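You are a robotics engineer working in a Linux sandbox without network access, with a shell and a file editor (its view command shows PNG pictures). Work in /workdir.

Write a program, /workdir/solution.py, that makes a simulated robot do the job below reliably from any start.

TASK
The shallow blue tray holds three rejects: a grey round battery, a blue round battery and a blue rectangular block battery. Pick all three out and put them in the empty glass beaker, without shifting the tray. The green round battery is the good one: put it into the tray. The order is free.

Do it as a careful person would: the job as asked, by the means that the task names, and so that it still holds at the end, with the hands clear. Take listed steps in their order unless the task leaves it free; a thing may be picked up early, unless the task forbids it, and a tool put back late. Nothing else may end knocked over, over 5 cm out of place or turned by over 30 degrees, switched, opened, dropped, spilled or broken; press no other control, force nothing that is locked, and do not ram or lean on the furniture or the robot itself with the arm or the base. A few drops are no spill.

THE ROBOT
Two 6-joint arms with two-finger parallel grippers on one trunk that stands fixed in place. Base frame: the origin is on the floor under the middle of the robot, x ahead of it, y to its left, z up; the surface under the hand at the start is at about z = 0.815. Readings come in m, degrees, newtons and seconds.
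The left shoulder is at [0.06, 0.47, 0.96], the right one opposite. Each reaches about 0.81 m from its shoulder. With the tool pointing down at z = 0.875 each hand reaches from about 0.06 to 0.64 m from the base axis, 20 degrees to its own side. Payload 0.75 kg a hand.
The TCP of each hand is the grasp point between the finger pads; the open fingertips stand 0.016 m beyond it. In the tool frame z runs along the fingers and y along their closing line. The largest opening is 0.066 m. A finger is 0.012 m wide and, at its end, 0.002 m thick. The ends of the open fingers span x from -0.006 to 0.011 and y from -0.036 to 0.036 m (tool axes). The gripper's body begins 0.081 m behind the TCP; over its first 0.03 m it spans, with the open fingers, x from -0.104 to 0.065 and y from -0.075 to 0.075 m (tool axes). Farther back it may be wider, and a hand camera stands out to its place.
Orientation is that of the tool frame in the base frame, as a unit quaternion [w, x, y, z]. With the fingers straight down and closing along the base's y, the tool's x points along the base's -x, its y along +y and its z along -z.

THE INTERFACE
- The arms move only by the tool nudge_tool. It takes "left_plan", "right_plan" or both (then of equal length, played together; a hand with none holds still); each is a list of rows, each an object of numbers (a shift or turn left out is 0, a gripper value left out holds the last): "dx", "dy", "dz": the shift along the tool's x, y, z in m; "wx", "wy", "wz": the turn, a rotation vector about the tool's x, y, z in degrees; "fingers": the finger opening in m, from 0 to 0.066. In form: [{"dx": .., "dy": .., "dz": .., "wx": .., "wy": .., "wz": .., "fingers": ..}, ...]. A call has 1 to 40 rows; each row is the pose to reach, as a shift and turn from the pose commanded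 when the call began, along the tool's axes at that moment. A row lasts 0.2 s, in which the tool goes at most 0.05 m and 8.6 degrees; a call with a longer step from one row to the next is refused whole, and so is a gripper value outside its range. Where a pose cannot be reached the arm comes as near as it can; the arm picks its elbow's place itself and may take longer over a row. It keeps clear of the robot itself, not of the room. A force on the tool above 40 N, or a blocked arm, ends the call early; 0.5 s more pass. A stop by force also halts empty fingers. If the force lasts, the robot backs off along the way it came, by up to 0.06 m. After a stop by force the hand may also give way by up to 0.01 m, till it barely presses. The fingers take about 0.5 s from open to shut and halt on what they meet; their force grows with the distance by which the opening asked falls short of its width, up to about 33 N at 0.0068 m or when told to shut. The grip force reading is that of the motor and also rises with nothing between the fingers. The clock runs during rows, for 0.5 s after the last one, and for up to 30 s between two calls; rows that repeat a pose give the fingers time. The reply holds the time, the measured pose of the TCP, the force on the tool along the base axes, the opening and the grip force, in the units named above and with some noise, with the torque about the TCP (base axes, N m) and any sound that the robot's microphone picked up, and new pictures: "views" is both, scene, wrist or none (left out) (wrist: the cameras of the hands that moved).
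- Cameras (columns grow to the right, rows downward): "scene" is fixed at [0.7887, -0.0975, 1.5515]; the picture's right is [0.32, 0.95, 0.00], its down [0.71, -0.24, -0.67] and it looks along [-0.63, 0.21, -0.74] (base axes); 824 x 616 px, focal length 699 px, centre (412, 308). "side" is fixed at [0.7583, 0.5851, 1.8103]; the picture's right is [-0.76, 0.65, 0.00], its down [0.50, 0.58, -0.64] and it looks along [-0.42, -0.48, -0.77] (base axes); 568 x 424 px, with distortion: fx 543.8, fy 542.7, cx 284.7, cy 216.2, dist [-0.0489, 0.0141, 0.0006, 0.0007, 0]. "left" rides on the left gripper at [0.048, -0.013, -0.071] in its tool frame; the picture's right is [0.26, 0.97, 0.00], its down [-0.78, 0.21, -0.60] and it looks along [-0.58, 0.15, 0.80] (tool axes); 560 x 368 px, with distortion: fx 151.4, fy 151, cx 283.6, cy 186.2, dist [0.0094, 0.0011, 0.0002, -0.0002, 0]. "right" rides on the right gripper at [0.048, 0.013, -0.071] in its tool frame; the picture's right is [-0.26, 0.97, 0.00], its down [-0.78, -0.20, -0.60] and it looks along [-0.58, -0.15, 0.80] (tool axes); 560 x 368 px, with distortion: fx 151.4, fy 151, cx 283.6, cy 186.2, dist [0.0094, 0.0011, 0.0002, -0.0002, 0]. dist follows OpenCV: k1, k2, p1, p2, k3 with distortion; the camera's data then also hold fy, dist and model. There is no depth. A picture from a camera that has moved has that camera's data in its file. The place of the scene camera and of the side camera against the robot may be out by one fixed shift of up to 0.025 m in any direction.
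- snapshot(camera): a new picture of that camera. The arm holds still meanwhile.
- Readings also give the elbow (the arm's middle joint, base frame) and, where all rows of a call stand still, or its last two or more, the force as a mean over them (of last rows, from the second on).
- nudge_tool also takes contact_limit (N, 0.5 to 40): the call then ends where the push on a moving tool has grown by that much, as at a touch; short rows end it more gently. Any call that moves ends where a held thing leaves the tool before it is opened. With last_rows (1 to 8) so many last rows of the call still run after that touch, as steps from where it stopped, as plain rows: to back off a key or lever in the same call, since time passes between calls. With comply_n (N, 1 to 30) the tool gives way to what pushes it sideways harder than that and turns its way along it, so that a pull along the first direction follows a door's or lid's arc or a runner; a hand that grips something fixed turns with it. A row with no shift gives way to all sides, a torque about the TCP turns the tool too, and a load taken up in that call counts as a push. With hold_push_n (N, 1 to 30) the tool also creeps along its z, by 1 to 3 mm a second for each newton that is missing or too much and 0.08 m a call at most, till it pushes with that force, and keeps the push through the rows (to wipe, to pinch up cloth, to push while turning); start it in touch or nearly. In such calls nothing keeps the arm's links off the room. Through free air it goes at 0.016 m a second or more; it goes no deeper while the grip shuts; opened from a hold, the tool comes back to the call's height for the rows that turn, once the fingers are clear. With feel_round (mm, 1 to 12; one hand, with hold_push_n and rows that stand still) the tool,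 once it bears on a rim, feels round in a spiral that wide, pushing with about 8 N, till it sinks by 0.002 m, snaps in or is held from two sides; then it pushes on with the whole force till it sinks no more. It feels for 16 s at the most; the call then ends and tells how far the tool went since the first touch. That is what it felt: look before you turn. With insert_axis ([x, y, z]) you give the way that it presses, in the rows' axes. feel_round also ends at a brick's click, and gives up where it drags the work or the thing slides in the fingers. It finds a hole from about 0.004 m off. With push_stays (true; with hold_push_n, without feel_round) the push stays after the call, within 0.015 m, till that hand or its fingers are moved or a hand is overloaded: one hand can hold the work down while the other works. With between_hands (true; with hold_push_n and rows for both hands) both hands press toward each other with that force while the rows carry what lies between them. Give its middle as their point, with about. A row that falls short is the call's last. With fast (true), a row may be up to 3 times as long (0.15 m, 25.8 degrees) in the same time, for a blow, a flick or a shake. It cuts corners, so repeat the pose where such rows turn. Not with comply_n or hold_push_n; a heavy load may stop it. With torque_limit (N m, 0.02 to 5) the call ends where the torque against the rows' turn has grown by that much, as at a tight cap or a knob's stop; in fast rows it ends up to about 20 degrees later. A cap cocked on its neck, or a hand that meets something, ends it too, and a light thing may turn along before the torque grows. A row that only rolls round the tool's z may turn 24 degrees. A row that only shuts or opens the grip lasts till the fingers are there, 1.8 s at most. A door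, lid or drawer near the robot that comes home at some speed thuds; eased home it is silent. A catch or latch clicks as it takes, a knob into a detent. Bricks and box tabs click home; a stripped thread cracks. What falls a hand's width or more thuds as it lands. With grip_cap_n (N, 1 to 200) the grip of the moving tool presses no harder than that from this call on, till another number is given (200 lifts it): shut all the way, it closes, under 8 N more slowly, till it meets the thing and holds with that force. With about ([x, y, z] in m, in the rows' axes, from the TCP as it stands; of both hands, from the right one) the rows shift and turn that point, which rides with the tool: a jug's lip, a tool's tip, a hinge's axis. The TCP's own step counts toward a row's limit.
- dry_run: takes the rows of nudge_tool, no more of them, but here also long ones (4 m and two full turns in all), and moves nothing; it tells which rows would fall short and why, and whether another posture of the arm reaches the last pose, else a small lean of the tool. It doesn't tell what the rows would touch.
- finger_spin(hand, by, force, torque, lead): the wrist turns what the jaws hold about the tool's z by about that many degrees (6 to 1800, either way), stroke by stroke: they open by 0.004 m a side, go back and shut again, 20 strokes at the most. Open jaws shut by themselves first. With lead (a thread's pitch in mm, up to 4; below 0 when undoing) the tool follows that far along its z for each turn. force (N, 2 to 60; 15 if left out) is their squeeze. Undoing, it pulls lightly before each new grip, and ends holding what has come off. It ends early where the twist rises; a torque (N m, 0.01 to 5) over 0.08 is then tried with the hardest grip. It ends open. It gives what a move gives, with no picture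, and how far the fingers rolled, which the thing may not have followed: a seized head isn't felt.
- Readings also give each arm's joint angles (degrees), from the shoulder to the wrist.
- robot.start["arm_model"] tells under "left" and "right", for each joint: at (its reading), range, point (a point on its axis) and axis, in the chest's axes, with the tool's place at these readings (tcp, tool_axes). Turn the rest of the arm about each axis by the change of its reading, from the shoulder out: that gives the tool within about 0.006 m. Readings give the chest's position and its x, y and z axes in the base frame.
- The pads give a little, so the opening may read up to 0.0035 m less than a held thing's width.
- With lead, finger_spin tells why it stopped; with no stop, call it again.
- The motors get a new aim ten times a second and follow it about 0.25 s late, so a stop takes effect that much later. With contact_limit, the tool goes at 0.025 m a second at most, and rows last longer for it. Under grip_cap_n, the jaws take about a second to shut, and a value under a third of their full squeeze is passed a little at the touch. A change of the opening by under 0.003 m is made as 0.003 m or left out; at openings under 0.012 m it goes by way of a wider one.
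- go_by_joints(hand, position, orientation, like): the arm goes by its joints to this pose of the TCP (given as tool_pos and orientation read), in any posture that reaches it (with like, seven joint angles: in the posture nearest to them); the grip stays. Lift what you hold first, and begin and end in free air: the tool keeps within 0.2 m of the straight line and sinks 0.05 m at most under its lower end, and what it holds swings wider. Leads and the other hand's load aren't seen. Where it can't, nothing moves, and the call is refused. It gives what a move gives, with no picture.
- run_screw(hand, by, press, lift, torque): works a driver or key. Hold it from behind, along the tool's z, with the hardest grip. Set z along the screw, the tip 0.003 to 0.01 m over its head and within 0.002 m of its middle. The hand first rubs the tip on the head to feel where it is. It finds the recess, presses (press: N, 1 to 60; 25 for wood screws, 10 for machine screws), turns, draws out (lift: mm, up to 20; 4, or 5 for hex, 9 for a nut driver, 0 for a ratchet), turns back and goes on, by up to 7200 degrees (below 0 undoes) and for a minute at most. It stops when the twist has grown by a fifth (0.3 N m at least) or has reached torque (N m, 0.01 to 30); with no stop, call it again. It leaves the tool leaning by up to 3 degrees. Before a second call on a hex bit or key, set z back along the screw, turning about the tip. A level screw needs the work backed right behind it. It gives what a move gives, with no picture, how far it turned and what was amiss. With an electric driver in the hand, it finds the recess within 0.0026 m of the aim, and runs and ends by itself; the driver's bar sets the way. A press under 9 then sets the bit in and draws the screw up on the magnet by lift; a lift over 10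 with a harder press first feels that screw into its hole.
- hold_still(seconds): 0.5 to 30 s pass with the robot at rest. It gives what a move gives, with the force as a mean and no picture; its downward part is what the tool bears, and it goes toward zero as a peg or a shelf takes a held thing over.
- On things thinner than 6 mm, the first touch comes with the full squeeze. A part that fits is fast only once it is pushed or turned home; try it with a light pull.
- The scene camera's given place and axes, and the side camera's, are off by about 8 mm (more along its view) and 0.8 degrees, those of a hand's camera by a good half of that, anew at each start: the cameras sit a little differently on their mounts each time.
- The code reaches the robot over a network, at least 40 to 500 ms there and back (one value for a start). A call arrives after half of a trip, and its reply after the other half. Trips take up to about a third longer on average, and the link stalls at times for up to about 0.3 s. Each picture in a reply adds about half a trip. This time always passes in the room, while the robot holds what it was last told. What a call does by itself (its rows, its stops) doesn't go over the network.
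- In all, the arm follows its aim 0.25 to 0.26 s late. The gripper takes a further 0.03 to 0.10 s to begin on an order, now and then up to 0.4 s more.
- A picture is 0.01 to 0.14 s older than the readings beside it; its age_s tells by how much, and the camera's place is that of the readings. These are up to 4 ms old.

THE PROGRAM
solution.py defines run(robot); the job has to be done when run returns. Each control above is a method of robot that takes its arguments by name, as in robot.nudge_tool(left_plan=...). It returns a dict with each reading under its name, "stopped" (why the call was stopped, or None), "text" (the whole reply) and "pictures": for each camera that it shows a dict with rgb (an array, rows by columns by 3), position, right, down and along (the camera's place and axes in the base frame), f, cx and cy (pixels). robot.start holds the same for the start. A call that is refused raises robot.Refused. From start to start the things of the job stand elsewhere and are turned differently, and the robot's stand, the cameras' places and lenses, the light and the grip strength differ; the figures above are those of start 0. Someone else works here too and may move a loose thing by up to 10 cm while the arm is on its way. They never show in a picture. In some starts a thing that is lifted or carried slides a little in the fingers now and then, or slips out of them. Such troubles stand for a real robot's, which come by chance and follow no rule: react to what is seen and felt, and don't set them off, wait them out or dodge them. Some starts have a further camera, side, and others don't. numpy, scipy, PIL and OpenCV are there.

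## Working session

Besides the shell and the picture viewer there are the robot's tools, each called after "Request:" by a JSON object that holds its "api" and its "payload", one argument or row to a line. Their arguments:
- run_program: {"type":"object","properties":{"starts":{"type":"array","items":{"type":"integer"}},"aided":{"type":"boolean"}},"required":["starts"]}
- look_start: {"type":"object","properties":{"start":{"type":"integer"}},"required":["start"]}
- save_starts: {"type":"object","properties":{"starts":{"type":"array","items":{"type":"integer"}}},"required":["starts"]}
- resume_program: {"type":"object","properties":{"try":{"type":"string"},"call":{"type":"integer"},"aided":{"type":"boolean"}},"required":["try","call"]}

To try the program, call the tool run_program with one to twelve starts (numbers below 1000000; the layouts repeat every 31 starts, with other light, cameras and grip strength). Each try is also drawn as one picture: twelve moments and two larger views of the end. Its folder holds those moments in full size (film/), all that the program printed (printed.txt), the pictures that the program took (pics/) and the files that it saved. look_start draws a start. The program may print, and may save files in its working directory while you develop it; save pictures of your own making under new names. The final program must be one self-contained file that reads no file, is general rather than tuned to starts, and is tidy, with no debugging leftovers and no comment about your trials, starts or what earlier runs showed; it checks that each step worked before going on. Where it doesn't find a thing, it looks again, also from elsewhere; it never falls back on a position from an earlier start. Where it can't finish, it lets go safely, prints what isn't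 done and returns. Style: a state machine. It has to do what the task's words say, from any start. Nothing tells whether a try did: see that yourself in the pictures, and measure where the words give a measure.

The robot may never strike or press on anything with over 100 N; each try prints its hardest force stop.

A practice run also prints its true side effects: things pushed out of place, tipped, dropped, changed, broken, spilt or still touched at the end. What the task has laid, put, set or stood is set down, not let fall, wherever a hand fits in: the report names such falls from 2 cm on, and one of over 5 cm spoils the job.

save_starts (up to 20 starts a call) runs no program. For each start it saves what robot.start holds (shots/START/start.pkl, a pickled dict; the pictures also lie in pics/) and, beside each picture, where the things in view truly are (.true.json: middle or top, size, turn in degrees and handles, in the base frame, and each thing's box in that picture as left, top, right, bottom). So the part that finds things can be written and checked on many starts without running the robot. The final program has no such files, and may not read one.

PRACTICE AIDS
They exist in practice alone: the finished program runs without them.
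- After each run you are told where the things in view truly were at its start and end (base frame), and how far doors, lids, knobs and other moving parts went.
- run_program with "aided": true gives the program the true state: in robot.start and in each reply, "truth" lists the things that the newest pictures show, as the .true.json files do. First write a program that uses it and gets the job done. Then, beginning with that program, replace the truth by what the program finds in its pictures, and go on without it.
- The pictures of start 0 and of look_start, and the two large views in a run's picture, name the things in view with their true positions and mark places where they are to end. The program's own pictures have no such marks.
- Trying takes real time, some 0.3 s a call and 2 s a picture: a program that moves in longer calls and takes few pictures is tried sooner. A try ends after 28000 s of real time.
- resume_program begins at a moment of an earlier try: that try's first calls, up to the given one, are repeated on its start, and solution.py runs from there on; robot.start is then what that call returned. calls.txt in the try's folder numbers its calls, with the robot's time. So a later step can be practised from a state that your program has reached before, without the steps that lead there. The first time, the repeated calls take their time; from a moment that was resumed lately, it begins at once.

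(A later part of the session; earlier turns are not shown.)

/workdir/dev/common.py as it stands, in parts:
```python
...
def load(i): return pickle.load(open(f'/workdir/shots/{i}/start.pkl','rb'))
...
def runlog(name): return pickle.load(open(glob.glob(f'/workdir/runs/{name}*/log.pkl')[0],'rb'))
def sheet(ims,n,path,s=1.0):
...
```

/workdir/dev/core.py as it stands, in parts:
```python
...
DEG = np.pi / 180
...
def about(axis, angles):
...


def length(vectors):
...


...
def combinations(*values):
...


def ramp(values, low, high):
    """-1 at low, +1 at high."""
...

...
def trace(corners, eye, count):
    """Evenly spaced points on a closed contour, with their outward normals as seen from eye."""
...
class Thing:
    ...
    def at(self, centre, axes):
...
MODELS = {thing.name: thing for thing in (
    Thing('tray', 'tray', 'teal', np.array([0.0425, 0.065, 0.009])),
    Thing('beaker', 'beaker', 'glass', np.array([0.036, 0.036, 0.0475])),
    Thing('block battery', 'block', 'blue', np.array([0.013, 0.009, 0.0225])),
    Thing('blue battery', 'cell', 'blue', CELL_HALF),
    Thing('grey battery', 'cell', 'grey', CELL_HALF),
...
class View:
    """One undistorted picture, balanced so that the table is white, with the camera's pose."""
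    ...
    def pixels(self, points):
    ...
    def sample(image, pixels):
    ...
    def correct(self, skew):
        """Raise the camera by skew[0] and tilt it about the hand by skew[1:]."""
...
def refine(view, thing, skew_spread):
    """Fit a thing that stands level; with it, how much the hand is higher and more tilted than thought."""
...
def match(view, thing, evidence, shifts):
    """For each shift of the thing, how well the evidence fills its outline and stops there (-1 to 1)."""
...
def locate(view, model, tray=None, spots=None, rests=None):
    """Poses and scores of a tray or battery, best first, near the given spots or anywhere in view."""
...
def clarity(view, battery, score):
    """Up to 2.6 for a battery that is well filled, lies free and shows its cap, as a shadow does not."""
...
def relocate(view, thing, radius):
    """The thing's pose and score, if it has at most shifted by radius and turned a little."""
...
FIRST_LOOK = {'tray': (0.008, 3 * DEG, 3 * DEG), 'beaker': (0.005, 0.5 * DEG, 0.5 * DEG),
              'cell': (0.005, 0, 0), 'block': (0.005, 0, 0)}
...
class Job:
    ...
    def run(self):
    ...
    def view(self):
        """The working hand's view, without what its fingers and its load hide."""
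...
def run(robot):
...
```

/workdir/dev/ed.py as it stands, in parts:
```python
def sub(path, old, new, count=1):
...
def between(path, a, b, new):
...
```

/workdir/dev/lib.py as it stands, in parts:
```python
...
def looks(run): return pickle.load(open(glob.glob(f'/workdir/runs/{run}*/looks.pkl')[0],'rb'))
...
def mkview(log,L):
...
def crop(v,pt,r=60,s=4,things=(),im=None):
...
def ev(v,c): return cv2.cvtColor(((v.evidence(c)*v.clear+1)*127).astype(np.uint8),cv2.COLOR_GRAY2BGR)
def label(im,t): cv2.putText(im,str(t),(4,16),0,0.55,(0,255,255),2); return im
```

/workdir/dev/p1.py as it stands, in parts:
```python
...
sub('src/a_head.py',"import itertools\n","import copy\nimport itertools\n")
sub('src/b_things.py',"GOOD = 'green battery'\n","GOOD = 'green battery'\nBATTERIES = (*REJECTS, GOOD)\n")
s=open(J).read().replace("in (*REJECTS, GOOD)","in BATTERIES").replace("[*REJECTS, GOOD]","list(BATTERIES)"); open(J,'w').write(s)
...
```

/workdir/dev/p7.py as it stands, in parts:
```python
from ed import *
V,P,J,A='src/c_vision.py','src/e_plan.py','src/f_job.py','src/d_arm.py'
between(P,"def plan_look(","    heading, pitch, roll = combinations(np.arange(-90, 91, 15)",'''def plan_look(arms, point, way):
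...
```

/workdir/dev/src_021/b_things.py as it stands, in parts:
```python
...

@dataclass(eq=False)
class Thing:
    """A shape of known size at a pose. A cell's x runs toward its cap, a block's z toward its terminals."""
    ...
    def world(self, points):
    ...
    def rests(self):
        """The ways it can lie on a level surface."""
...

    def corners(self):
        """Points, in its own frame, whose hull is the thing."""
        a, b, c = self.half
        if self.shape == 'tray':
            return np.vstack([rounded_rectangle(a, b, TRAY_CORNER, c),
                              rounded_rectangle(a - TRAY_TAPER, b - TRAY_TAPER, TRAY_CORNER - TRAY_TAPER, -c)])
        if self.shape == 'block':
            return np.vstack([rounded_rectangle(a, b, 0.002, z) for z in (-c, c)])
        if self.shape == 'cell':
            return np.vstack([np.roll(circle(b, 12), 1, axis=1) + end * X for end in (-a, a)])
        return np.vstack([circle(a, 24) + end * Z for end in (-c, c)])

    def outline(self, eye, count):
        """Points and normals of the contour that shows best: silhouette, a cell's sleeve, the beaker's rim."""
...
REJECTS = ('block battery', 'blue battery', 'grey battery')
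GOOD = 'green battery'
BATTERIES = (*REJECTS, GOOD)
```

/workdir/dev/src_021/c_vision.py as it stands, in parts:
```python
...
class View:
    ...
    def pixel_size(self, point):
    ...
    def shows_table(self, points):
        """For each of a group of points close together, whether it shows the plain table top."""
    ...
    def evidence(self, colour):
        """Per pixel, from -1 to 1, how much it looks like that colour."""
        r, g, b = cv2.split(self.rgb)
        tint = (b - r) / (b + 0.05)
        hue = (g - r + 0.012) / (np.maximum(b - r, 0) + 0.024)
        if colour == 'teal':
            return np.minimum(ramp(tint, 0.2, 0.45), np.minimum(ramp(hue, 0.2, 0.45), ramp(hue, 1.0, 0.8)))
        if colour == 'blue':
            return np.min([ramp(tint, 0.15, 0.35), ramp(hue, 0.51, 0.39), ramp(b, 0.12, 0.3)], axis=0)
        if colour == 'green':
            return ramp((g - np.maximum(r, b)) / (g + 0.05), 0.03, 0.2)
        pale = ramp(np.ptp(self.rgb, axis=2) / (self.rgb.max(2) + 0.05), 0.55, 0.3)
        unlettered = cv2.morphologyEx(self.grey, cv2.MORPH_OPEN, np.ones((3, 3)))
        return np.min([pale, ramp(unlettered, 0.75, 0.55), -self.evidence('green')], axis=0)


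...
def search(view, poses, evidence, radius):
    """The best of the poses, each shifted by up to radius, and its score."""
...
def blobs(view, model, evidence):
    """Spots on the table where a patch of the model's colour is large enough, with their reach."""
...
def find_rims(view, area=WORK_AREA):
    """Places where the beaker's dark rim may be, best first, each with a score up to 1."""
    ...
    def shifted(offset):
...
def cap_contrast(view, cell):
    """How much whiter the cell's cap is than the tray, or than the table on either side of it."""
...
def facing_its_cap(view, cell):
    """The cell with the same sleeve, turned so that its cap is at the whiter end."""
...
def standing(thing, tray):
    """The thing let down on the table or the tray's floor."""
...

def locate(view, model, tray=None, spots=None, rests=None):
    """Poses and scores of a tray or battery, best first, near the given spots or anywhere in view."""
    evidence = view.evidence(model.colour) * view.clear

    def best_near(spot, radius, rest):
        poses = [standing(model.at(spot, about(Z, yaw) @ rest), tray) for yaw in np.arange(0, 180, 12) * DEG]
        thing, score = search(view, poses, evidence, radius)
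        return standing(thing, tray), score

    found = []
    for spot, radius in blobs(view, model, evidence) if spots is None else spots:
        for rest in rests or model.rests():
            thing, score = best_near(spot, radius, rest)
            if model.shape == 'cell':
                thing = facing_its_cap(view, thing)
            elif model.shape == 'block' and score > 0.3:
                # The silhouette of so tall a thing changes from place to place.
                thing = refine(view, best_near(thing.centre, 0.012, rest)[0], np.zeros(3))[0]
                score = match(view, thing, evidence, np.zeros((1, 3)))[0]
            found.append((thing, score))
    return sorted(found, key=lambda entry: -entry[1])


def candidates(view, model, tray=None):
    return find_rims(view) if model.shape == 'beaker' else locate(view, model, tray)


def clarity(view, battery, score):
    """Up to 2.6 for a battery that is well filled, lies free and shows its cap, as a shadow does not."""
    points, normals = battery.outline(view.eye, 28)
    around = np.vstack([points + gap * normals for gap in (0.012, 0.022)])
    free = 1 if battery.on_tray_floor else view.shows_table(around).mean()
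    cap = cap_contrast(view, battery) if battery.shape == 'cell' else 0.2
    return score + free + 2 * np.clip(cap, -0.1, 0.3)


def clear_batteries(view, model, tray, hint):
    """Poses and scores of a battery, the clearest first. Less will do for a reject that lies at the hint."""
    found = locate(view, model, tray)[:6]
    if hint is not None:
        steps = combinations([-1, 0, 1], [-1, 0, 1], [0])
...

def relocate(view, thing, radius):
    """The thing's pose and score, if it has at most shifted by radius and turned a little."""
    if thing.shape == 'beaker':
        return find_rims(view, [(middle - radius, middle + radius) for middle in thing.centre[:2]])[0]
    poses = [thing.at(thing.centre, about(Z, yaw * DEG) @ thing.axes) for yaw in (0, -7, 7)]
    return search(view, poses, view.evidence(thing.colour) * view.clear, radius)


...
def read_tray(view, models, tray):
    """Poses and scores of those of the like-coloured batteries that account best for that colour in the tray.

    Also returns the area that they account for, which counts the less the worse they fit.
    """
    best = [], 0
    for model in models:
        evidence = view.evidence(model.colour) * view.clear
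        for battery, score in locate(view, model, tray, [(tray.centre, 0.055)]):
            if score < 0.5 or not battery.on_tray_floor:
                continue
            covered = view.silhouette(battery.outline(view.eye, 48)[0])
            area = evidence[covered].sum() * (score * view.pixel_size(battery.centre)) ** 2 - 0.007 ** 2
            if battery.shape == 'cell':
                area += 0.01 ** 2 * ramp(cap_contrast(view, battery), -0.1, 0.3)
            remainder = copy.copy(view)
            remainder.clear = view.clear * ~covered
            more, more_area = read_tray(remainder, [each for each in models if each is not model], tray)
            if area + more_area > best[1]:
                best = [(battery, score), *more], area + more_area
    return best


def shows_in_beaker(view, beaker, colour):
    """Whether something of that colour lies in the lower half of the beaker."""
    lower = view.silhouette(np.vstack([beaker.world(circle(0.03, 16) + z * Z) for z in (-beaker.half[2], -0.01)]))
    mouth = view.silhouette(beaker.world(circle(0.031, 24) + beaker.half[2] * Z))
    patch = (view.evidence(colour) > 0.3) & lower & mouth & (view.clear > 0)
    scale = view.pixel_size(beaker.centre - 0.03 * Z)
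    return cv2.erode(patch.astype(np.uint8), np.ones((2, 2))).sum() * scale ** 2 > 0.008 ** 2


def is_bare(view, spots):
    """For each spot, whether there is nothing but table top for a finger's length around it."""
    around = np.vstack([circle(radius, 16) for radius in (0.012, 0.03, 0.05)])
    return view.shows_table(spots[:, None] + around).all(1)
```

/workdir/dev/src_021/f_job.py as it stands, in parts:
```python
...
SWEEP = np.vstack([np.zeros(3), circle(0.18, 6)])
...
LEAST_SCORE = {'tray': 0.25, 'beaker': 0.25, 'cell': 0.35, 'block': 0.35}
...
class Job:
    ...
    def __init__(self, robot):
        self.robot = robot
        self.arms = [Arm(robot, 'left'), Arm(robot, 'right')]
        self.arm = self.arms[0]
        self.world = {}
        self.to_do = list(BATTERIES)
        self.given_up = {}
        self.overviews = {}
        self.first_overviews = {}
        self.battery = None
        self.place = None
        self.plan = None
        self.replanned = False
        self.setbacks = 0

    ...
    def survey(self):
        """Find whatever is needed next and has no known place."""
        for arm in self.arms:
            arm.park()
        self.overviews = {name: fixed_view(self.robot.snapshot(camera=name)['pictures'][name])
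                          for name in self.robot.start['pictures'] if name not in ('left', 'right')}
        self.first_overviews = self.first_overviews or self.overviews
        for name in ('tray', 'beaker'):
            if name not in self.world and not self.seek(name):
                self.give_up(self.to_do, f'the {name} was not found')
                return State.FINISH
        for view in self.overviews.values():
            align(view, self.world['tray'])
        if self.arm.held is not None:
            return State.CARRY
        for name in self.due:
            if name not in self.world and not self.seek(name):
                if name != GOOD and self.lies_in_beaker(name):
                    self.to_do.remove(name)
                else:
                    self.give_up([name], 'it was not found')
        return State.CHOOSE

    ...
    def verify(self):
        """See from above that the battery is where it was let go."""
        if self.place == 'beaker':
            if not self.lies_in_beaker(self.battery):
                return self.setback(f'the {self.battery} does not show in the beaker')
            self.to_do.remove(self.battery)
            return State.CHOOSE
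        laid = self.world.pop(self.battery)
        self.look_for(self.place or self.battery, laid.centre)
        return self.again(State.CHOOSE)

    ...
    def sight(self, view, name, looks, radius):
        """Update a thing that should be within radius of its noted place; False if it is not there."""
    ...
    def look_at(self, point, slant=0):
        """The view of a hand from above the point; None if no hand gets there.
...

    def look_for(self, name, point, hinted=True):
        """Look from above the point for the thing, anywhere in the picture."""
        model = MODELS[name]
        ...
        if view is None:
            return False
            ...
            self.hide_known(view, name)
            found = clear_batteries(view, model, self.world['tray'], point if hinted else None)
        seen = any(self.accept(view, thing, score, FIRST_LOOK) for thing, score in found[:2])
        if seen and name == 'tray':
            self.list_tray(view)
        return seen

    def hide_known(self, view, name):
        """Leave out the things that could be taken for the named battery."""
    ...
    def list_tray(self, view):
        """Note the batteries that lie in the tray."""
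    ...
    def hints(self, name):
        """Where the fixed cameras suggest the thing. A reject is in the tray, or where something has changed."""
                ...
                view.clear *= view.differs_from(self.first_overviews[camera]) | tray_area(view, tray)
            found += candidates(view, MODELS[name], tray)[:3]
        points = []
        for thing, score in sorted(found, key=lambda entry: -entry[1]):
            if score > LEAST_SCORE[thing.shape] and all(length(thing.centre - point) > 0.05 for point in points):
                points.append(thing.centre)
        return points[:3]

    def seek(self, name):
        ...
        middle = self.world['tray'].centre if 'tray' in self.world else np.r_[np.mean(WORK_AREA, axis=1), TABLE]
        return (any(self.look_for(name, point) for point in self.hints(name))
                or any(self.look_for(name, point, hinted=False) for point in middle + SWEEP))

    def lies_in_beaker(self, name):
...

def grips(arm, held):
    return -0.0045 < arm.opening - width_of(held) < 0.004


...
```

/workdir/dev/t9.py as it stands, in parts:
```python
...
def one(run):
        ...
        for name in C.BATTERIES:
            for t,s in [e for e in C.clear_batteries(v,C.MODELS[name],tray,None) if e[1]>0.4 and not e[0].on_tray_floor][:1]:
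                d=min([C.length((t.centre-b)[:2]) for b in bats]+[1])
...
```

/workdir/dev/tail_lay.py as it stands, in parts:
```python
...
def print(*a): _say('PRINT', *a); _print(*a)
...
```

View /workdir/out/a.jpg

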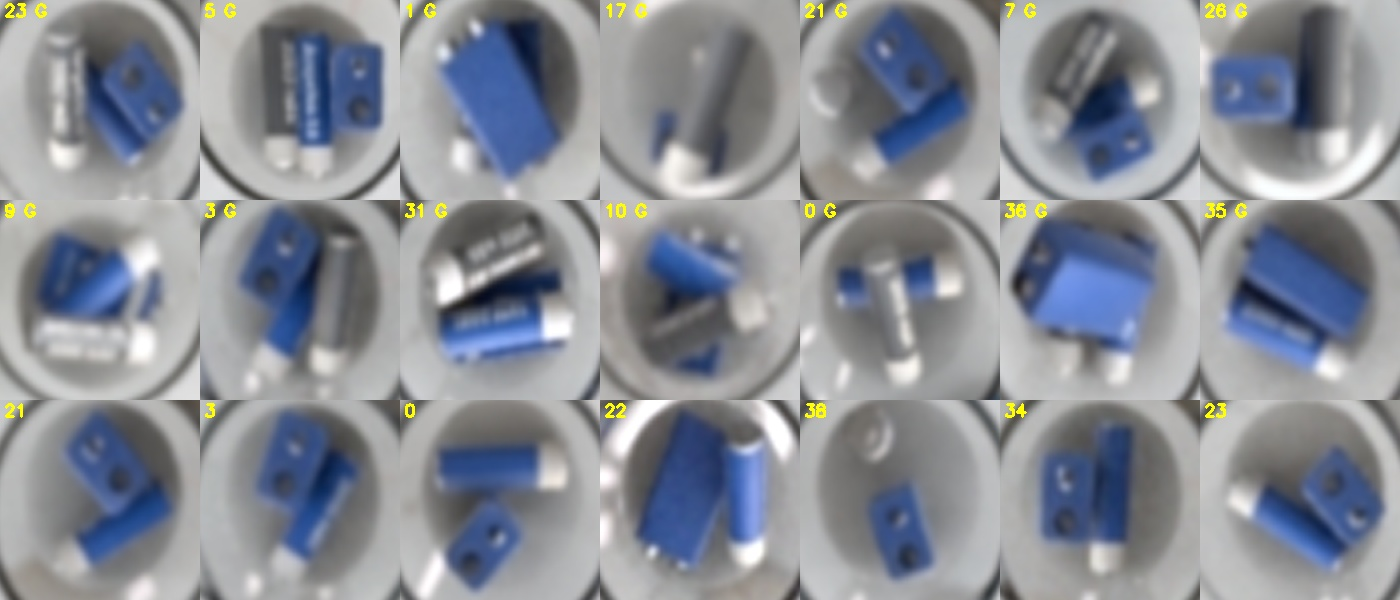

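```bash
cd /workdir/dev; cat > t16.py <<'EOF'
# change of the beaker's contents between looks from above
from lib import *
import os,re
from multiprocessing import Pool
runs=sorted(os.path.basename(os.path.dirname(p)) for p in glob.glob('/workdir/runs/0[12][0-9]*/looks.pkl'))
def contents(view,beaker):
    ticks=np.arange(-0.028,0.0281,0.002)
    floor=np.stack(np.broadcast_arrays(ticks[:,None],ticks,0.012-beaker.half[2]),-1)
    colours=view.sample(view.rgb,view.pixels(beaker.centre+floor))
    return colours*(C.length(floor[...,:2])<0.028)[...,None]
def one(run):
    log=pickle.load(open(f'/workdir/runs/{run}/log.pkl','rb')); LL=pickle.load(open(f'/workdir/runs/{run}/looks.pkl','rb'))
    T=open(f'/workdir/runs/{run}/trace.txt').read().split('\n'); out=[]; prev=None; n=0
    ver={int(m[1]):m[3] for l in T if (m:=re.match(r'\[(\d+)\] == VERIFY -> CHOOSE (\w+) (\w+)',l)) and m[3]!='green'}
    for l in T:
        m=re.match(r'\[(\d+)\]   refine beaker \[(.*?)\].*share ([\d.]+)',l)
        if not m or float(m[3])<0.55: continue
        i=int(m[1]); L=[L for L in LL if L[0]<=i][-1]
        if L[7] or L[1] not in (log[L[0]][1].get('pictures') or {}): continue
        v=mkview(log,L); b=C.MODELS['beaker'].at(np.array(m[2].split(),float)/1000,np.eye(3))
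        if v.eye[2]-b.top<0.12: continue
        b,sk,sh=C.refine(v,b,C.FIRST_LOOK['beaker']); v.correct(sk)
        c=contents(v,b)
        if prev is not None:
            d=np.abs(c-prev[0]).max(-1)
            A=[np.sqrt((d>t).sum())*2 for t in (0.12,0.16,0.2,0.25,0.3)]
            im=cv2.resize((np.clip(np.vstack([prev[0],c])[...,::-1]*.85,0,1)**.8*255).astype(np.uint8),None,fx=4,fy=4)
            out.append((run,ver.get(i),L[1]==prev[1],A,label(im,f'{run[9:]} {(ver.get(i) or "-")[:3]} {A[2]:.0f}')))
        if prev is None or i in ver: prev=(c,L[1])
    return out
with Pool(2) as p: res=sum(p.map(one,runs),[])
for g in ('block','blue','grey',None):
    A=np.array([r[3] for r in res if r[1]==g]); print(g,len(A)); print(np.percentile(A,[0,5,50,95,100],axis=0))
P=sorted([r for r in res if r[1]],key=lambda r:r[3][2])[:12]; N=sorted([r for r in res if not r[1]],key=lambda r:r[3][2])
print([(r[0][1:3]+r[0][8:],r[2],int(r[3][2])) for r in N])
sheet([r[4] for r in P+N[:24]],12,'../out/a.jpg')
EOF
python t16.py
```

```text
block 44
[[31.5 27.5 24.4 23.  21.8]
 [33.5 30.7 27.3 24.3 22.5]
 [41.4 37.2 33.3 30.2 27.6]
 [48.5 47.1 44.4 40.7 38.4]
 [48.7 47.5 45.2 43.1 40.1]]
blue 45
[[ 9.2  4.9  4.   2.8  0. ]
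 [19.5 14.5  8.5  4.3  2.2]
 [33.5 29.5 26.1 22.3 18.4]
 [40.4 36.5 32.1 27.7 24.4]
 [42.1 39.2 35.2 29.4 25.4]]
grey 40
[[14.6  8.   5.7  0.   0. ]
 [16.1 12.4  7.7  6.2  1.9]
 [31.  27.5 23.2 18.9 14.6]
 [41.1 37.1 34.5 31.4 28. ]
 [41.7 40.4 37.6 33.9 30.2]]
None 98
[[ 0.   0.   0.   0.   0. ]
 [ 0.   0.   0.   0.   0. ]
 [12.6  8.5  5.1  1.   0. ]
 [34.  29.4 23.9 20.1 15.7]
 [42.2 38.8 35.7 32.2 28.9]]
[('17t18', True, 0), ('18t31', True, 0), ('18t31', True, 0), ('18t32', True, 0), ('18t34', True, 0), ('18t35', True, 0), ('18t35', True, 0), ('18t35', True, 0), ('18t35', True, 0), ('18t35', True, 0), ('18t35', True, 0), ('18t35', True, 0), ('18t36', True, 0), ('18t37', True, 0), ('20t31', True, 0), ('20t31', True, 0), ('20t31', True, 0), ('20t31', True, 0), ('20t31', True, 0), ('20t35', True, 0), ('20t35', True, 0), ('20t35', True, 0), ('20t35', True, 0), ('20t35', True, 0), ('20t35', True, 0), ('20t35', True, 0), ('20t35', True, 0), ('20t35', True, 0), ('20t35', True, 0), ('20t35', True, 0), ('20t35', True, 0), ('20t38', True, 0), ('20t39', True, 0), ('21t1', True, 0), ('21t13', True, 0), ('21t26', True, 0), ('21t26', True, 0), ('21t3', True, 0), ('21t31', True, 0), ('21t35', True, 0), ('17t24', True, 2), ('18t35', True, 2), ('18t35', True, 2), ('18t35', True, 2), ('18t35', True, 2), ('18t35', True, 3), ('21t26', True, 3), ('20t39', True, 4), ('18t34', True, 4), ('18t36', True, 5), ('18t37', True, 5), ('20t39', True, 6), ('18t34', True, 6), ('21t1', True, 6), ('18t32', True, 6), ('18t34', True, 7), ('21t35', True, 7), ('17t18', True, 7), ('21t1', True, 8), ('16t30', True, 8), ('18t32', True, 9), ('18t37', True, 9), ('18t37', True, 10), ('20t38', True, 10), ('21t35', True, 10), ('16t30', True, 10), ('18t32', True, 10), ('18t36', True, 10), ('20t38', True, 12), ('20t38',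 True, 12), ('21t1', True, 12), ('17t24', True, 15), ('17t29', True, 15), ('21t35', False, 15), ('17t24', True, 15), ('17t24', True, 16), ('21t3', False, 16), ('17t24', True, 16), ('17t24', True, 16), ('17t24', True, 17), ('17t24', True, 17), ('17t24', True, 17), ('21t35', True, 17), ('17t24', True, 17), ('17t24', True, 18), ('17t24', True, 18), ('17t24', True, 18), ('17t24', True, 19), ('21t26', True, 20), ('21t31', True, 21), ('21t13', True, 22), ('21t1', True, 23), ('21t31', True, 23), ('21t3', True, 24), ('21t3', True, 27), ('21t13', True, 27), ('21t35', True, 29), ('21t13', False, 35)]
```

View /workdir/out/a.jpg

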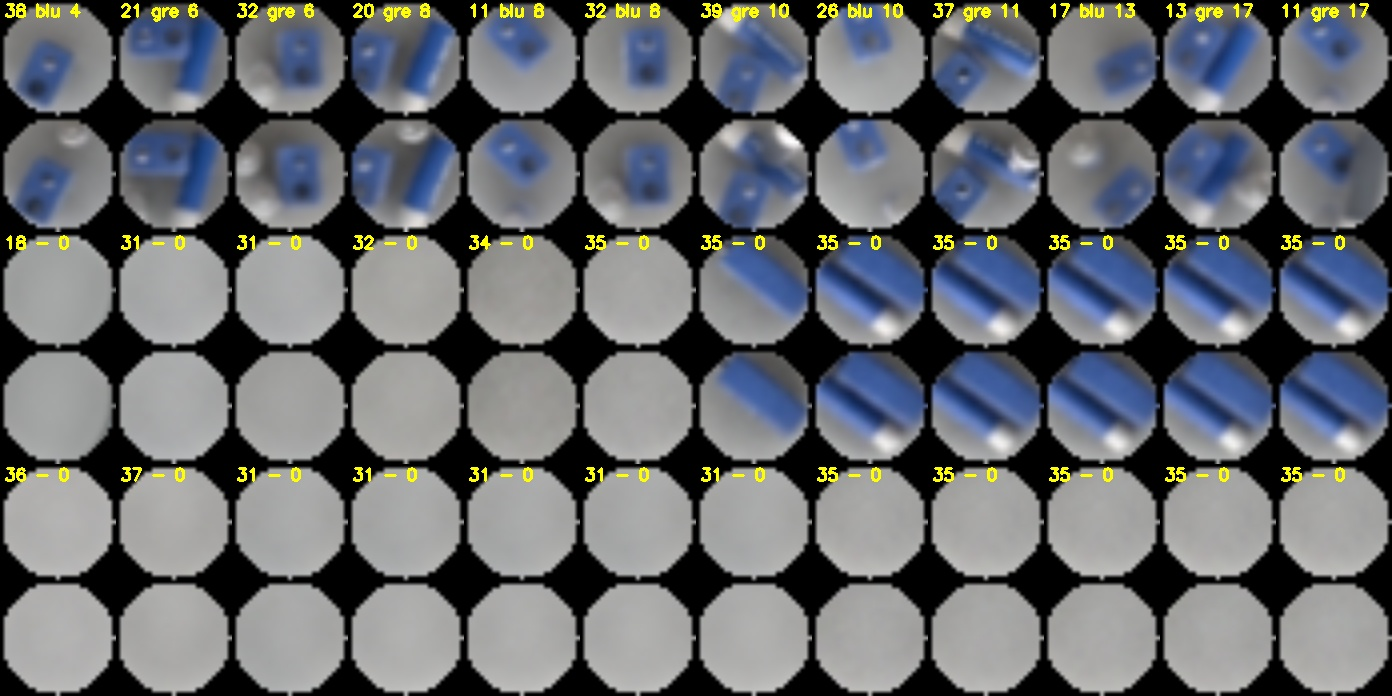

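```bash
cd /workdir/dev; cat > t17.py <<'EOF'
from lib import *
base=C.View.evidence
def mk(t):
    def evidence(s,colour):
        if colour!='grey': return base(s,colour)
        pale=C.ramp(np.ptp(s.rgb,axis=2)/(s.rgb.max(2)+0.05),0.55,0.3)
        un=cv2.morphologyEx(s.grey,cv2.MORPH_OPEN,np.ones((3,3)))
        return np.min([pale,C.ramp(un,t+0.1,t-0.1),-base(s,'green')],axis=0)
    return evidence
ims=[]
for run,p in (('021_start13',(.435,-.022,.833)),('021_start26',(.526,-.096,.833))):
    log=runlog(run); LL=looks(run); p=np.array(p)
    last=[int(l.split(']')[0][1:]) for l in open(f'/workdir/runs/{run}/trace.txt') if 'inj' in l][-1]
    for L in [L for L in LL if L[0]>last][:5]:
        v=mkview(log,L)
        if 'tray' not in L[6]: continue
        tray=C.MODELS['tray'].at(*L[6]['tray'])
        u=v.pixels(p[None])[0]
        if not (20<u[0]<540 and 20<u[1]<350): continue
        t,s=C.relocate(v,tray,0.025); tray,sk,sh=C.refine(v,t,C.FIRST_LOOK['tray']); v.correct(sk)
        for th in (0.45,0.55,0.65,0.75,0.85,0.95):
            C.View.evidence=mk(th)
            steps=C.combinations([-1,0,1],[-1,0,1],[0])
            t,s=C.locate(v,C.MODELS['grey battery'],tray,[(p+0.025*k,0.014) for k in steps])[0]
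            f,sk,sh=C.refine(v,t,np.zeros(3))
            ims.append(label(crop(v,p,28,4,[(f,(0,0,255))],im=ev(v,'grey')),f'{th} s{s:.2f} c{C.clarity(v,t,s):.2f} sh{sh:.2f}'))
sheet(ims,6,'../out/a.jpg')
EOF
python t17.py
```

```text
(no output)
```

View /workdir/out/a.jpg

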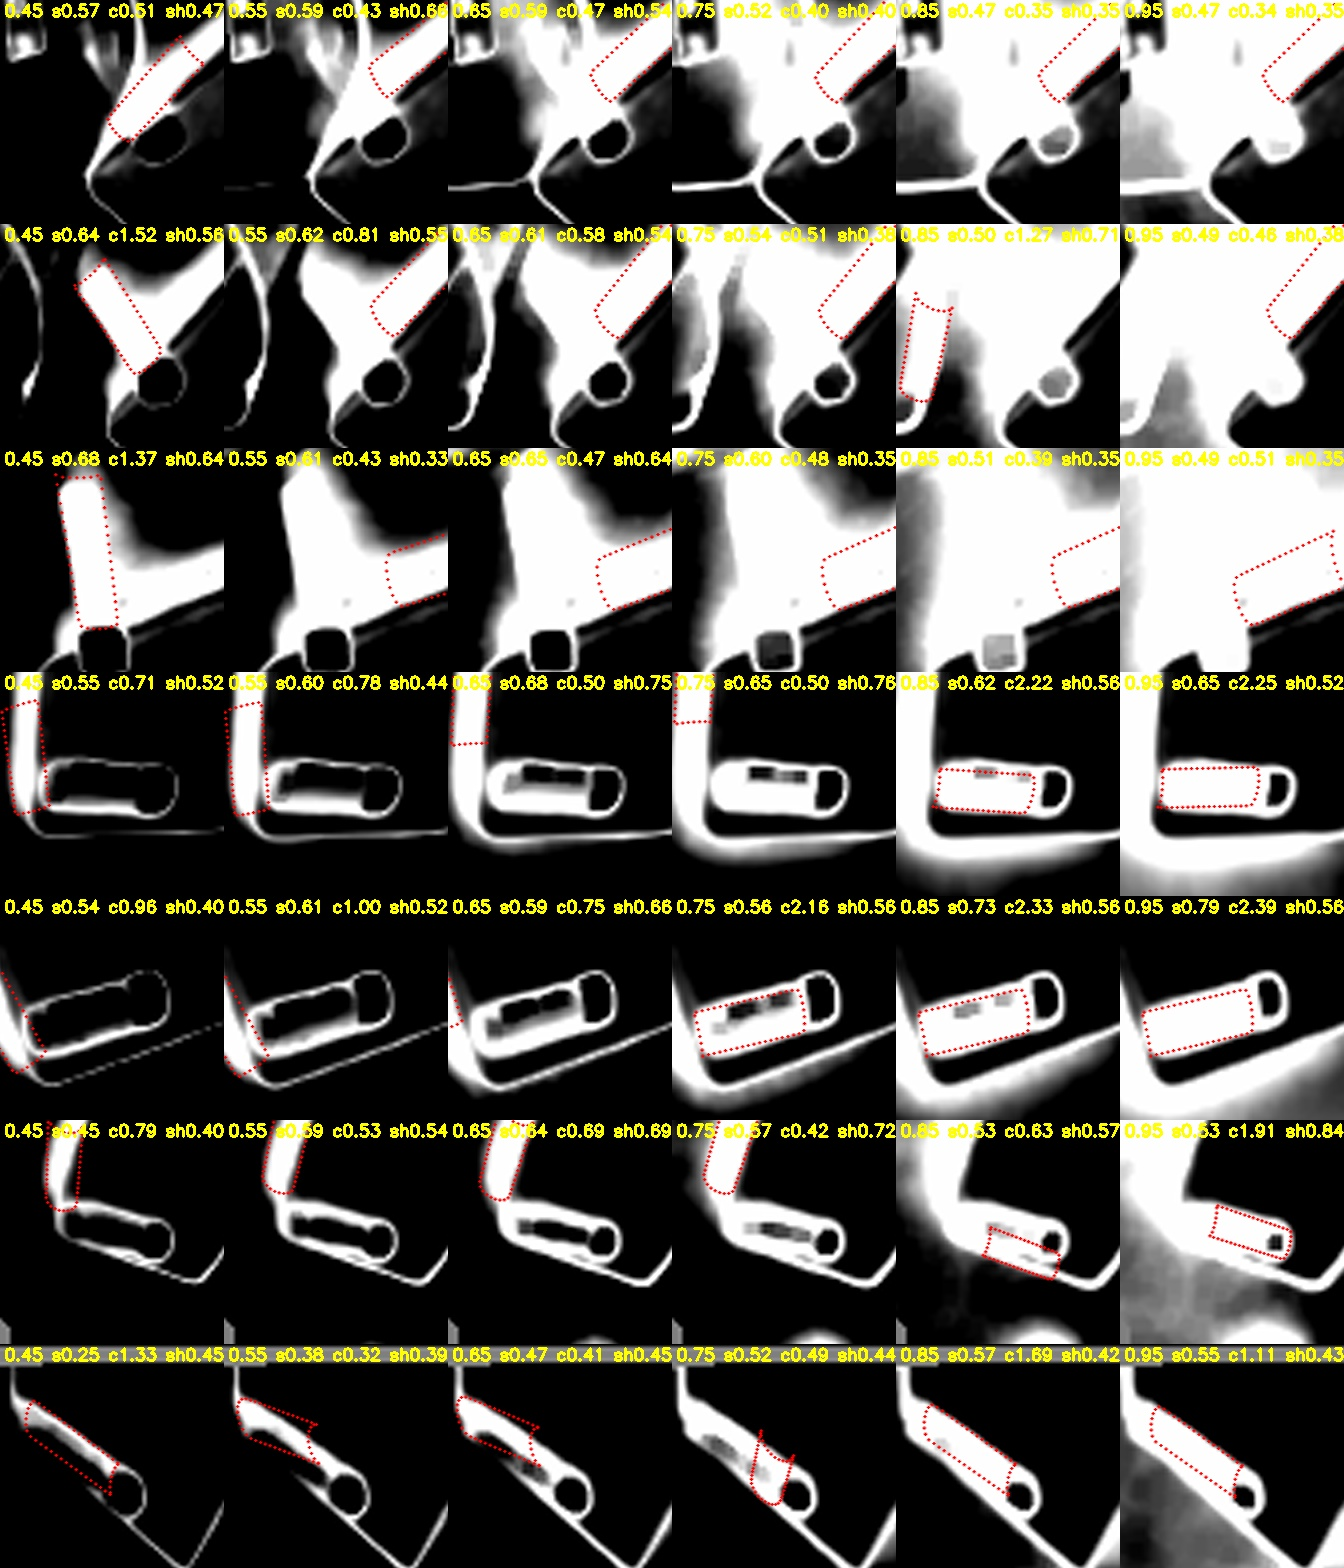

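```bash
cd /workdir/dev; cat > e1.py <<'EOF'
from ed import *
B,V,J='src/b_things.py','src/c_vision.py','src/f_job.py'
sub(B,'''@dataclass(eq=False)
class Thing:''','''# By the light and what it lies on, a grey thing stands out at one or another of these levels of brightness.
GREYS = {'near black': 0.35, 'dark grey': 0.47, 'grey': 0.65, 'light grey': 0.9}


@dataclass(eq=False)
class Thing:''')
sub(B,'''    def corners(self):''','''    def shades(self):
        return [replace(self, colour=colour) for colour in GREYS] if self.colour in GREYS else [self]

    def corners(self):''')
sub(V,'''        return np.min([pale, ramp(unlettered, 0.75, 0.55), -self.evidence('green')], axis=0)''',
'''        return np.min([pale, ramp(unlettered - GREYS[colour], 0.1, -0.1), -self.evidence('green')], axis=0)''')
between(V,'def locate(','def relocate(','''def locate(view, model, tray=None, spots=None, rests=None):
    """Poses and scores of a tray or battery, the clearest first, near the given spots or anywhere in view."""
    found = []
    for shade in model.shades():
        evidence = view.evidence(shade.colour) * view.clear
        for spot, radius in blobs(view, shade, evidence) if spots is None else spots:
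            found += [pose_near(view, shade.at(spot, rest), tray, evidence, radius) for rest in rests or model.rests()]
    return sorted(found, key=lambda entry: -clarity(view, *entry))


def pose_near(view, guess, tray, evidence, radius):
    """The best pose, and its score, of a thing that lies as guessed but may be turned any way and shifted."""
    def best_near(spot, reach):
        poses = [standing(guess.at(spot, about(Z, yaw) @ guess.axes), tray) for yaw in np.arange(0, 180, 12) * DEG]
        thing, score = search(view, poses, evidence, reach)
        return standing(thing, tray), score

    thing, score = best_near(guess.centre, radius)
    if thing.shape == 'cell':
        return facing_its_cap(view, thing), score
    if thing.shape == 'block' and score > 0.3:
        # The silhouette of so tall a thing changes from place to place.
        thing = refine(view, best_near(thing.centre, 0.012)[0], np.zeros(3))[0]
        score = match(view, thing, evidence, np.zeros((1, 3)))[0]
    return thing, score


def candidates(view, model, tray=None):
    return find_rims(view) if model.shape == 'beaker' else locate(view, model, tray)


def clarity(view, thing, score):
    """The score, raised to up to 2.6 for a battery that lies free and shows its cap, as a shadow does not."""
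    if thing.name not in BATTERIES:
        return score
    points, normals = thing.outline(view.eye, 28)
    around = np.vstack([points + gap * normals for gap in (0.012, 0.022)])
    free = 1 if thing.on_tray_floor else view.shows_table(around).mean()
    cap = cap_contrast(view, thing) if thing.shape == 'cell' else 0.2
    return (score + free + 2 * np.clip(cap, -0.1, 0.3)) * np.clip(score / 0.4, 0, 1)


def clear_batteries(view, model, tray, hints):
    """Poses and scores of a battery, the likeliest first. Less will do for a reject that lies at one of the hints."""
    steps = 0.025 * combinations([-1, 0, 1], [-1, 0, 1], [0])
    found = locate(view, model, tray)
    found += locate(view, model, tray, [(hint + step, 0.014) for hint in hints for step in steps])
    found = [entry for entry in found if entry[1] > (0.72 if model.name == GOOD else 0.4)]
    margins = []
    for battery, score in found:
        likely = model.name in REJECTS and any(length((battery.centre - hint)[:2]) < 0.055 for hint in hints)
        margins.append(clarity(view, battery, score) - (1.25 if likely else 1.65))
    return [found[k] for k in np.argsort(margins)[::-1] if margins[k] > 0]


''')
sub(V,'''        evidence = view.evidence(model.colour) * view.clear
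        for battery, score in locate(view, model, tray, [(tray.centre, 0.055)]):''','''        for battery, score in locate(view, model, tray, [(tray.centre, 0.055)]):''')
sub(V,'''            area = evidence[covered].sum() * (score * view.pixel_size(battery.centre)) ** 2 - 0.007 ** 2
''','''            filled = (view.evidence(battery.colour) * view.clear)[covered].sum()
            area = filled * (score * view.pixel_size(battery.centre)) ** 2 - 0.007 ** 2
''')
between(V,'def shows_in_beaker(','def is_bare(','''def beaker_floor(view, beaker):
    """The colours of the beaker's floor, and of what lies on it, on a grid of 2 mm."""
    ticks = np.arange(-0.034, 0.035, 0.002)
    grid = combinations(ticks, ticks, [0.012 - beaker.half[2]])
    return view.sample(view.rgb, view.pixels(beaker.centre + grid[length(grid[:, :2]) < 0.034]))


def has_gained(before, after):
    """Whether two sights of the beaker's floor differ by at least a third of a battery's end."""
    return np.sum(np.abs(after - before).max(1) > 0.12) > 12


''')
sub(J,'''        self.battery = None
''','''        self.beaker_floor = None
        self.battery = None
''')
sub(J,'''                if name != GOOD and self.lies_in_beaker(name):''','''                if name != GOOD and self.beaker_has_gained():''')
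sub(J,'''            if not self.lies_in_beaker(self.battery):''','''            if not self.beaker_has_gained():''')
sub(J,'''    def look_for(self, name, point, hinted=True):''','''    def look_for(self, name, point, hints):''')
sub(J,'''self.world['tray'], point if hinted else None)''','''self.world['tray'], hints)''')
sub(J,'''            self.list_tray(view)
''','''            self.list_tray(view)
        if seen and name == 'beaker' and self.beaker_floor is None:
            self.beaker_floor = beaker_floor(view, self.world[name])
''')
sub(J,'''self.look_for(self.place or self.battery, laid.centre)''','''self.look_for(self.place or self.battery, laid.centre, [laid.centre])''')
sub(J,'''            found += candidates(view, MODELS[name], tray)[:3]
        points = []
        for thing, score in sorted(found, key=lambda entry: -entry[1]):
            if score > LEAST_SCORE[thing.shape] and all(length(thing.centre - point) > 0.05 for point in points):
                points.append(thing.centre)
        return points[:3]
''','''            found += [(clarity(view, thing, score), thing.centre) for thing, score in candidates(view, MODELS[name], tray)
                      if score > LEAST_SCORE[thing.shape]]
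        points = []
        for _, centre in sorted(found, key=lambda entry: -entry[0]):
            if all(length(centre - point) > 0.05 for point in points):
                points.append(centre)
        return points[:3]
''')
between(J,'''        return (any(self.look_for(name, point) for point''','def grips(','''        hints = self.hints(name)
        return any(self.look_for(name, point, hints) for point in (*hints, *(middle + SWEEP)))

    def beaker_has_gained(self):
        """Whether something has come to lie in the beaker since the last look into it."""
        beaker = self.world['beaker']
        view = self.look_at(beaker.centre + beaker.half[2] * Z)
        if view is None or not self.sight(view, 'beaker', FIRST_LOOK, 0.05):
            del self.world['beaker']
            return False
        before, self.beaker_floor = self.beaker_floor, beaker_floor(view, self.world['beaker'])
        return has_gained(before, self.beaker_floor)


''')
EOF
cat ed.py; python e1.py && python build.py && cat t_tray.py t6.py
```

```text
def sub(path, old, new, count=1):
    p='/workdir/dev/'+path; s=open(p).read()
    assert s.count(old)>=1, ('missing', old[:60])
    assert count!=1 or s.count(old)==1, ('ambiguous', old[:60])
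    open(p,'w').write(s.replace(old,new))
def between(path, a, b, new):
    p='/workdir/dev/'+path; s=open(p).read()
    i=s.index(a); j=s.index(b,i) if b else len(s)
    open(p,'w').write(s[:i]+new+s[j:])
# read_tray on every look from cruising height at the tray, against the truth
from lib import *
import os,time
from multiprocessing import Pool
runs=sorted(os.path.basename(os.path.dirname(p)) for p in glob.glob('/workdir/runs/0[12][0-9]*/looks.pkl') if os.path.basename(os.path.dirname(p))>='011')
if len(sys.argv)>1: runs=[r for r in runs if r.startswith(tuple(sys.argv[1:]))]
def one(run):
    log=pickle.load(open(f'/workdir/runs/{run}/log.pkl','rb')); LL=pickle.load(open(f'/workdir/runs/{run}/looks.pkl','rb')); out=[]; seen=[]
    for k,L in enumerate(LL[:-1]):
        idx,hand,mount,skew,(pos,ax),opening,world,held=L
        if 'tray' in world or 'tray' not in LL[k+1][6] or 'truth' not in log[idx][1]: continue
        T=tr(log[idx][1]); tt=[x for x in T if x['name']=='battery tray']
        if not tt: continue
        v=mkview(log,L)
        if held: t=C.MODELS[held[0]].at(*held[1:]).carried_by(pos,ax); v.hide(t.world(t.corners()),3)
        tray,sk,_=C.refine(v,C.locate(v,C.MODELS['tray'])[0][0],C.FIRST_LOOK['tray']); v.correct(sk); v.clear*=C.tray_area(v,tray)
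        off=tray.centre-tt[0]['centre']
        B=[(x['name'][:5],np.array(x['centre'])+off) for x in T if x['name'].startswith(('rech','block'))]
        B=[b for b in B if tray.side_distance(b[1])<0 and b[1][2]<0.87]
        key=np.sum([b[1]-tray.centre for b in B],0) if B else np.zeros(3)
        if any(np.abs(key-s).max()<0.002 for s in seen): continue
        seen.append(key); got=[]; t0=time.time()
        for colour in ('blue','green','grey'):
            for t,s in C.read_tray(v,[m for m in C.MODELS.values() if m.colour==colour and m.name!=(held or [0])[0]],tray)[0]:
                got.append((t,s)); v.hide(t.world(t.corners()),0)
        err=[min([C.length(t.centre-b[1]) for b in B if (b[0]=='block')==(t.shape=='block')]+[1]) for t,s in got]
        ok=len(got)==len(B) and max(err+[0])<0.006
        out.append((ok,run,idx,len(B),[(t.name[:4],round(float(s),2),round(e*1000)) for (t,s),e in zip(got,err)],label(crop(v,tray.centre,65,2,[(t,(0,0,255)) for t,s in got]),f'{run[:3]} {run[-2:]} {idx}'),time.time()-t0))
    return out
with Pool(2) as p: R=sum(p.map(one,runs),[])
print(len(R),sum(r[0] for r in R),'time',max(r[6] for r in R))
for r in R:
    if not r[0]: print(r[1:5])
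bad=[r[5] for r in R if not r[0]]
if bad: sheet(bad,6,'../out/a.jpg')
for n in ('bloc','blue','grey'):
    S=[e for r in R for e in r[4] if e[0]==n]; print(n,'score',np.percentile([e[1] for e in S],[0,10,50])*100,'err',np.percentile([e[2] for e in S],[50,90,100]))
from lib import *
import re
true={'019_start1':(.298,.027),'019_start3':(.331,-.154),'019_start5':(.38,.107),'019_start8':(.314,.293),'019_start10':(.386,-.273),'019_start16':(.333,-.015),'017_start18':(.474,-.226),'018_start35':(.482,-.238)}
ims=[]; M=C.MODELS['grey battery']
for run,p in true.items():
    log=pickle.load(open(f'/workdir/runs/{run}/log.pkl','rb')); LL=pickle.load(open(f'/workdir/runs/{run}/looks.pkl','rb')); p=np.r_[p,.822]
    LL=LL[-8:] if run[:3]=='019' else [L for L in LL if L[0] in ((111,) if run[:3]=='017' else (167,))]
    row=[]; n=0
    for L in LL:
        v=mkview(log,L); W=L[6]; tray=C.MODELS['tray'].at(*W['tray']) if 'tray' in W else None
        for k in W:
            if k not in('tray',M.name): t=C.MODELS[k].at(*W[k]); v.hide(t.world(t.corners()),0)
        ang=np.degrees(np.arccos(-C.unit(p-v.eye)[2]))
        t,s=C.locate(v,M,tray,[(p,0.022)])[0]; vis=v.sample(v.clear,v.pixels(t.centre[None]))[0]
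        fl=[(C.clarity(v,a,b),b,a) for a,b in C.locate(v,M,tray)[:4] if C.length(a.centre-p)>0.04 and b>0.4]
        bl=[1 for a,b in C.locate(v,M,tray)[:4] if C.length(a.centre-t.centre)<0.01]
        f=max(fl,key=lambda e:e[0],default=(0,0,None))
        row.append(f"{ang:.0f}:{s:.2f}/{C.clarity(v,t,s):.2f}{'b' if bl else ''}|{f[0]:.2f}" if ang<50 and vis else f'-|{f[0]:.2f}')
        if ang<40 and vis and n<2: n+=1; ims+=[label(crop(v,t.centre,25,3,[(t,(0,0,255))]),f'{s:.2f} {C.clarity(v,t,s):.2f}'),crop(v,t.centre,25,3,im=ev(v,'grey'))]
        if f[0]>1.85: ims+=[label(crop(v,f[2].centre,25,3,[(f[2],(255,0,255))]),f'F {f[1]:.2f} {f[0]:.2f}'),crop(v,f[2].centre,25,3,im=ev(v,'grey'))]
    print(run,'  '.join(row))
sheet(ims,10,'../out/a.jpg')
```

```bash
cd /workdir/dev; python - <<'EOF'
from ed import *
sub('src/f_job.py','''            del self.world['beaker']
            return False
        before,''','''            return False
        before,''')
EOF
python build.py; sed -i 's/C.clear_batteries(v,C.MODELS\[name\],tray,None)/C.clear_batteries(v,C.MODELS[name],tray,[])/' t9.py; time python t_tray.py; time python t9.py
```

```text
108 102 time 3.728398323059082
('018_start35', 33, 3, [('bloc', 0.58, 12), ('blue', 0.56, 4), ('grey', 0.83, 2)])
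('018_start35', 117, 1, [])
('020_start39', 90, 2, [('blue', 0.81, 10), ('grey', 0.96, 1)])
('021_start1', 32, 3, [('bloc', 0.71, 10), ('blue', 0.67, 2), ('grey', 0.94, 2)])
('021_start1', 137, 3, [('blue', 0.69, 3), ('bloc', 0.67, 9), ('grey', 0.9, 2)])
('021_start26', 140, 1, [])
bloc score [58.  73.8 85. ] err [ 2.  4. 12.]
blue score [56. 81. 90.] err [ 1.  2. 10.]
grey score [69. 90. 94.] err [2. 2. 5.]
block battery 0 far from any battery 0
blue battery 0 far from any battery 0
grey battery 24 far from any battery 1
green battery 114 far from any battery 3
real	2m51.242s
user	5m1.897s
sys	0m11.671s

real	4m4.720s
user	7m19.927s
sys	0m3.465s
```

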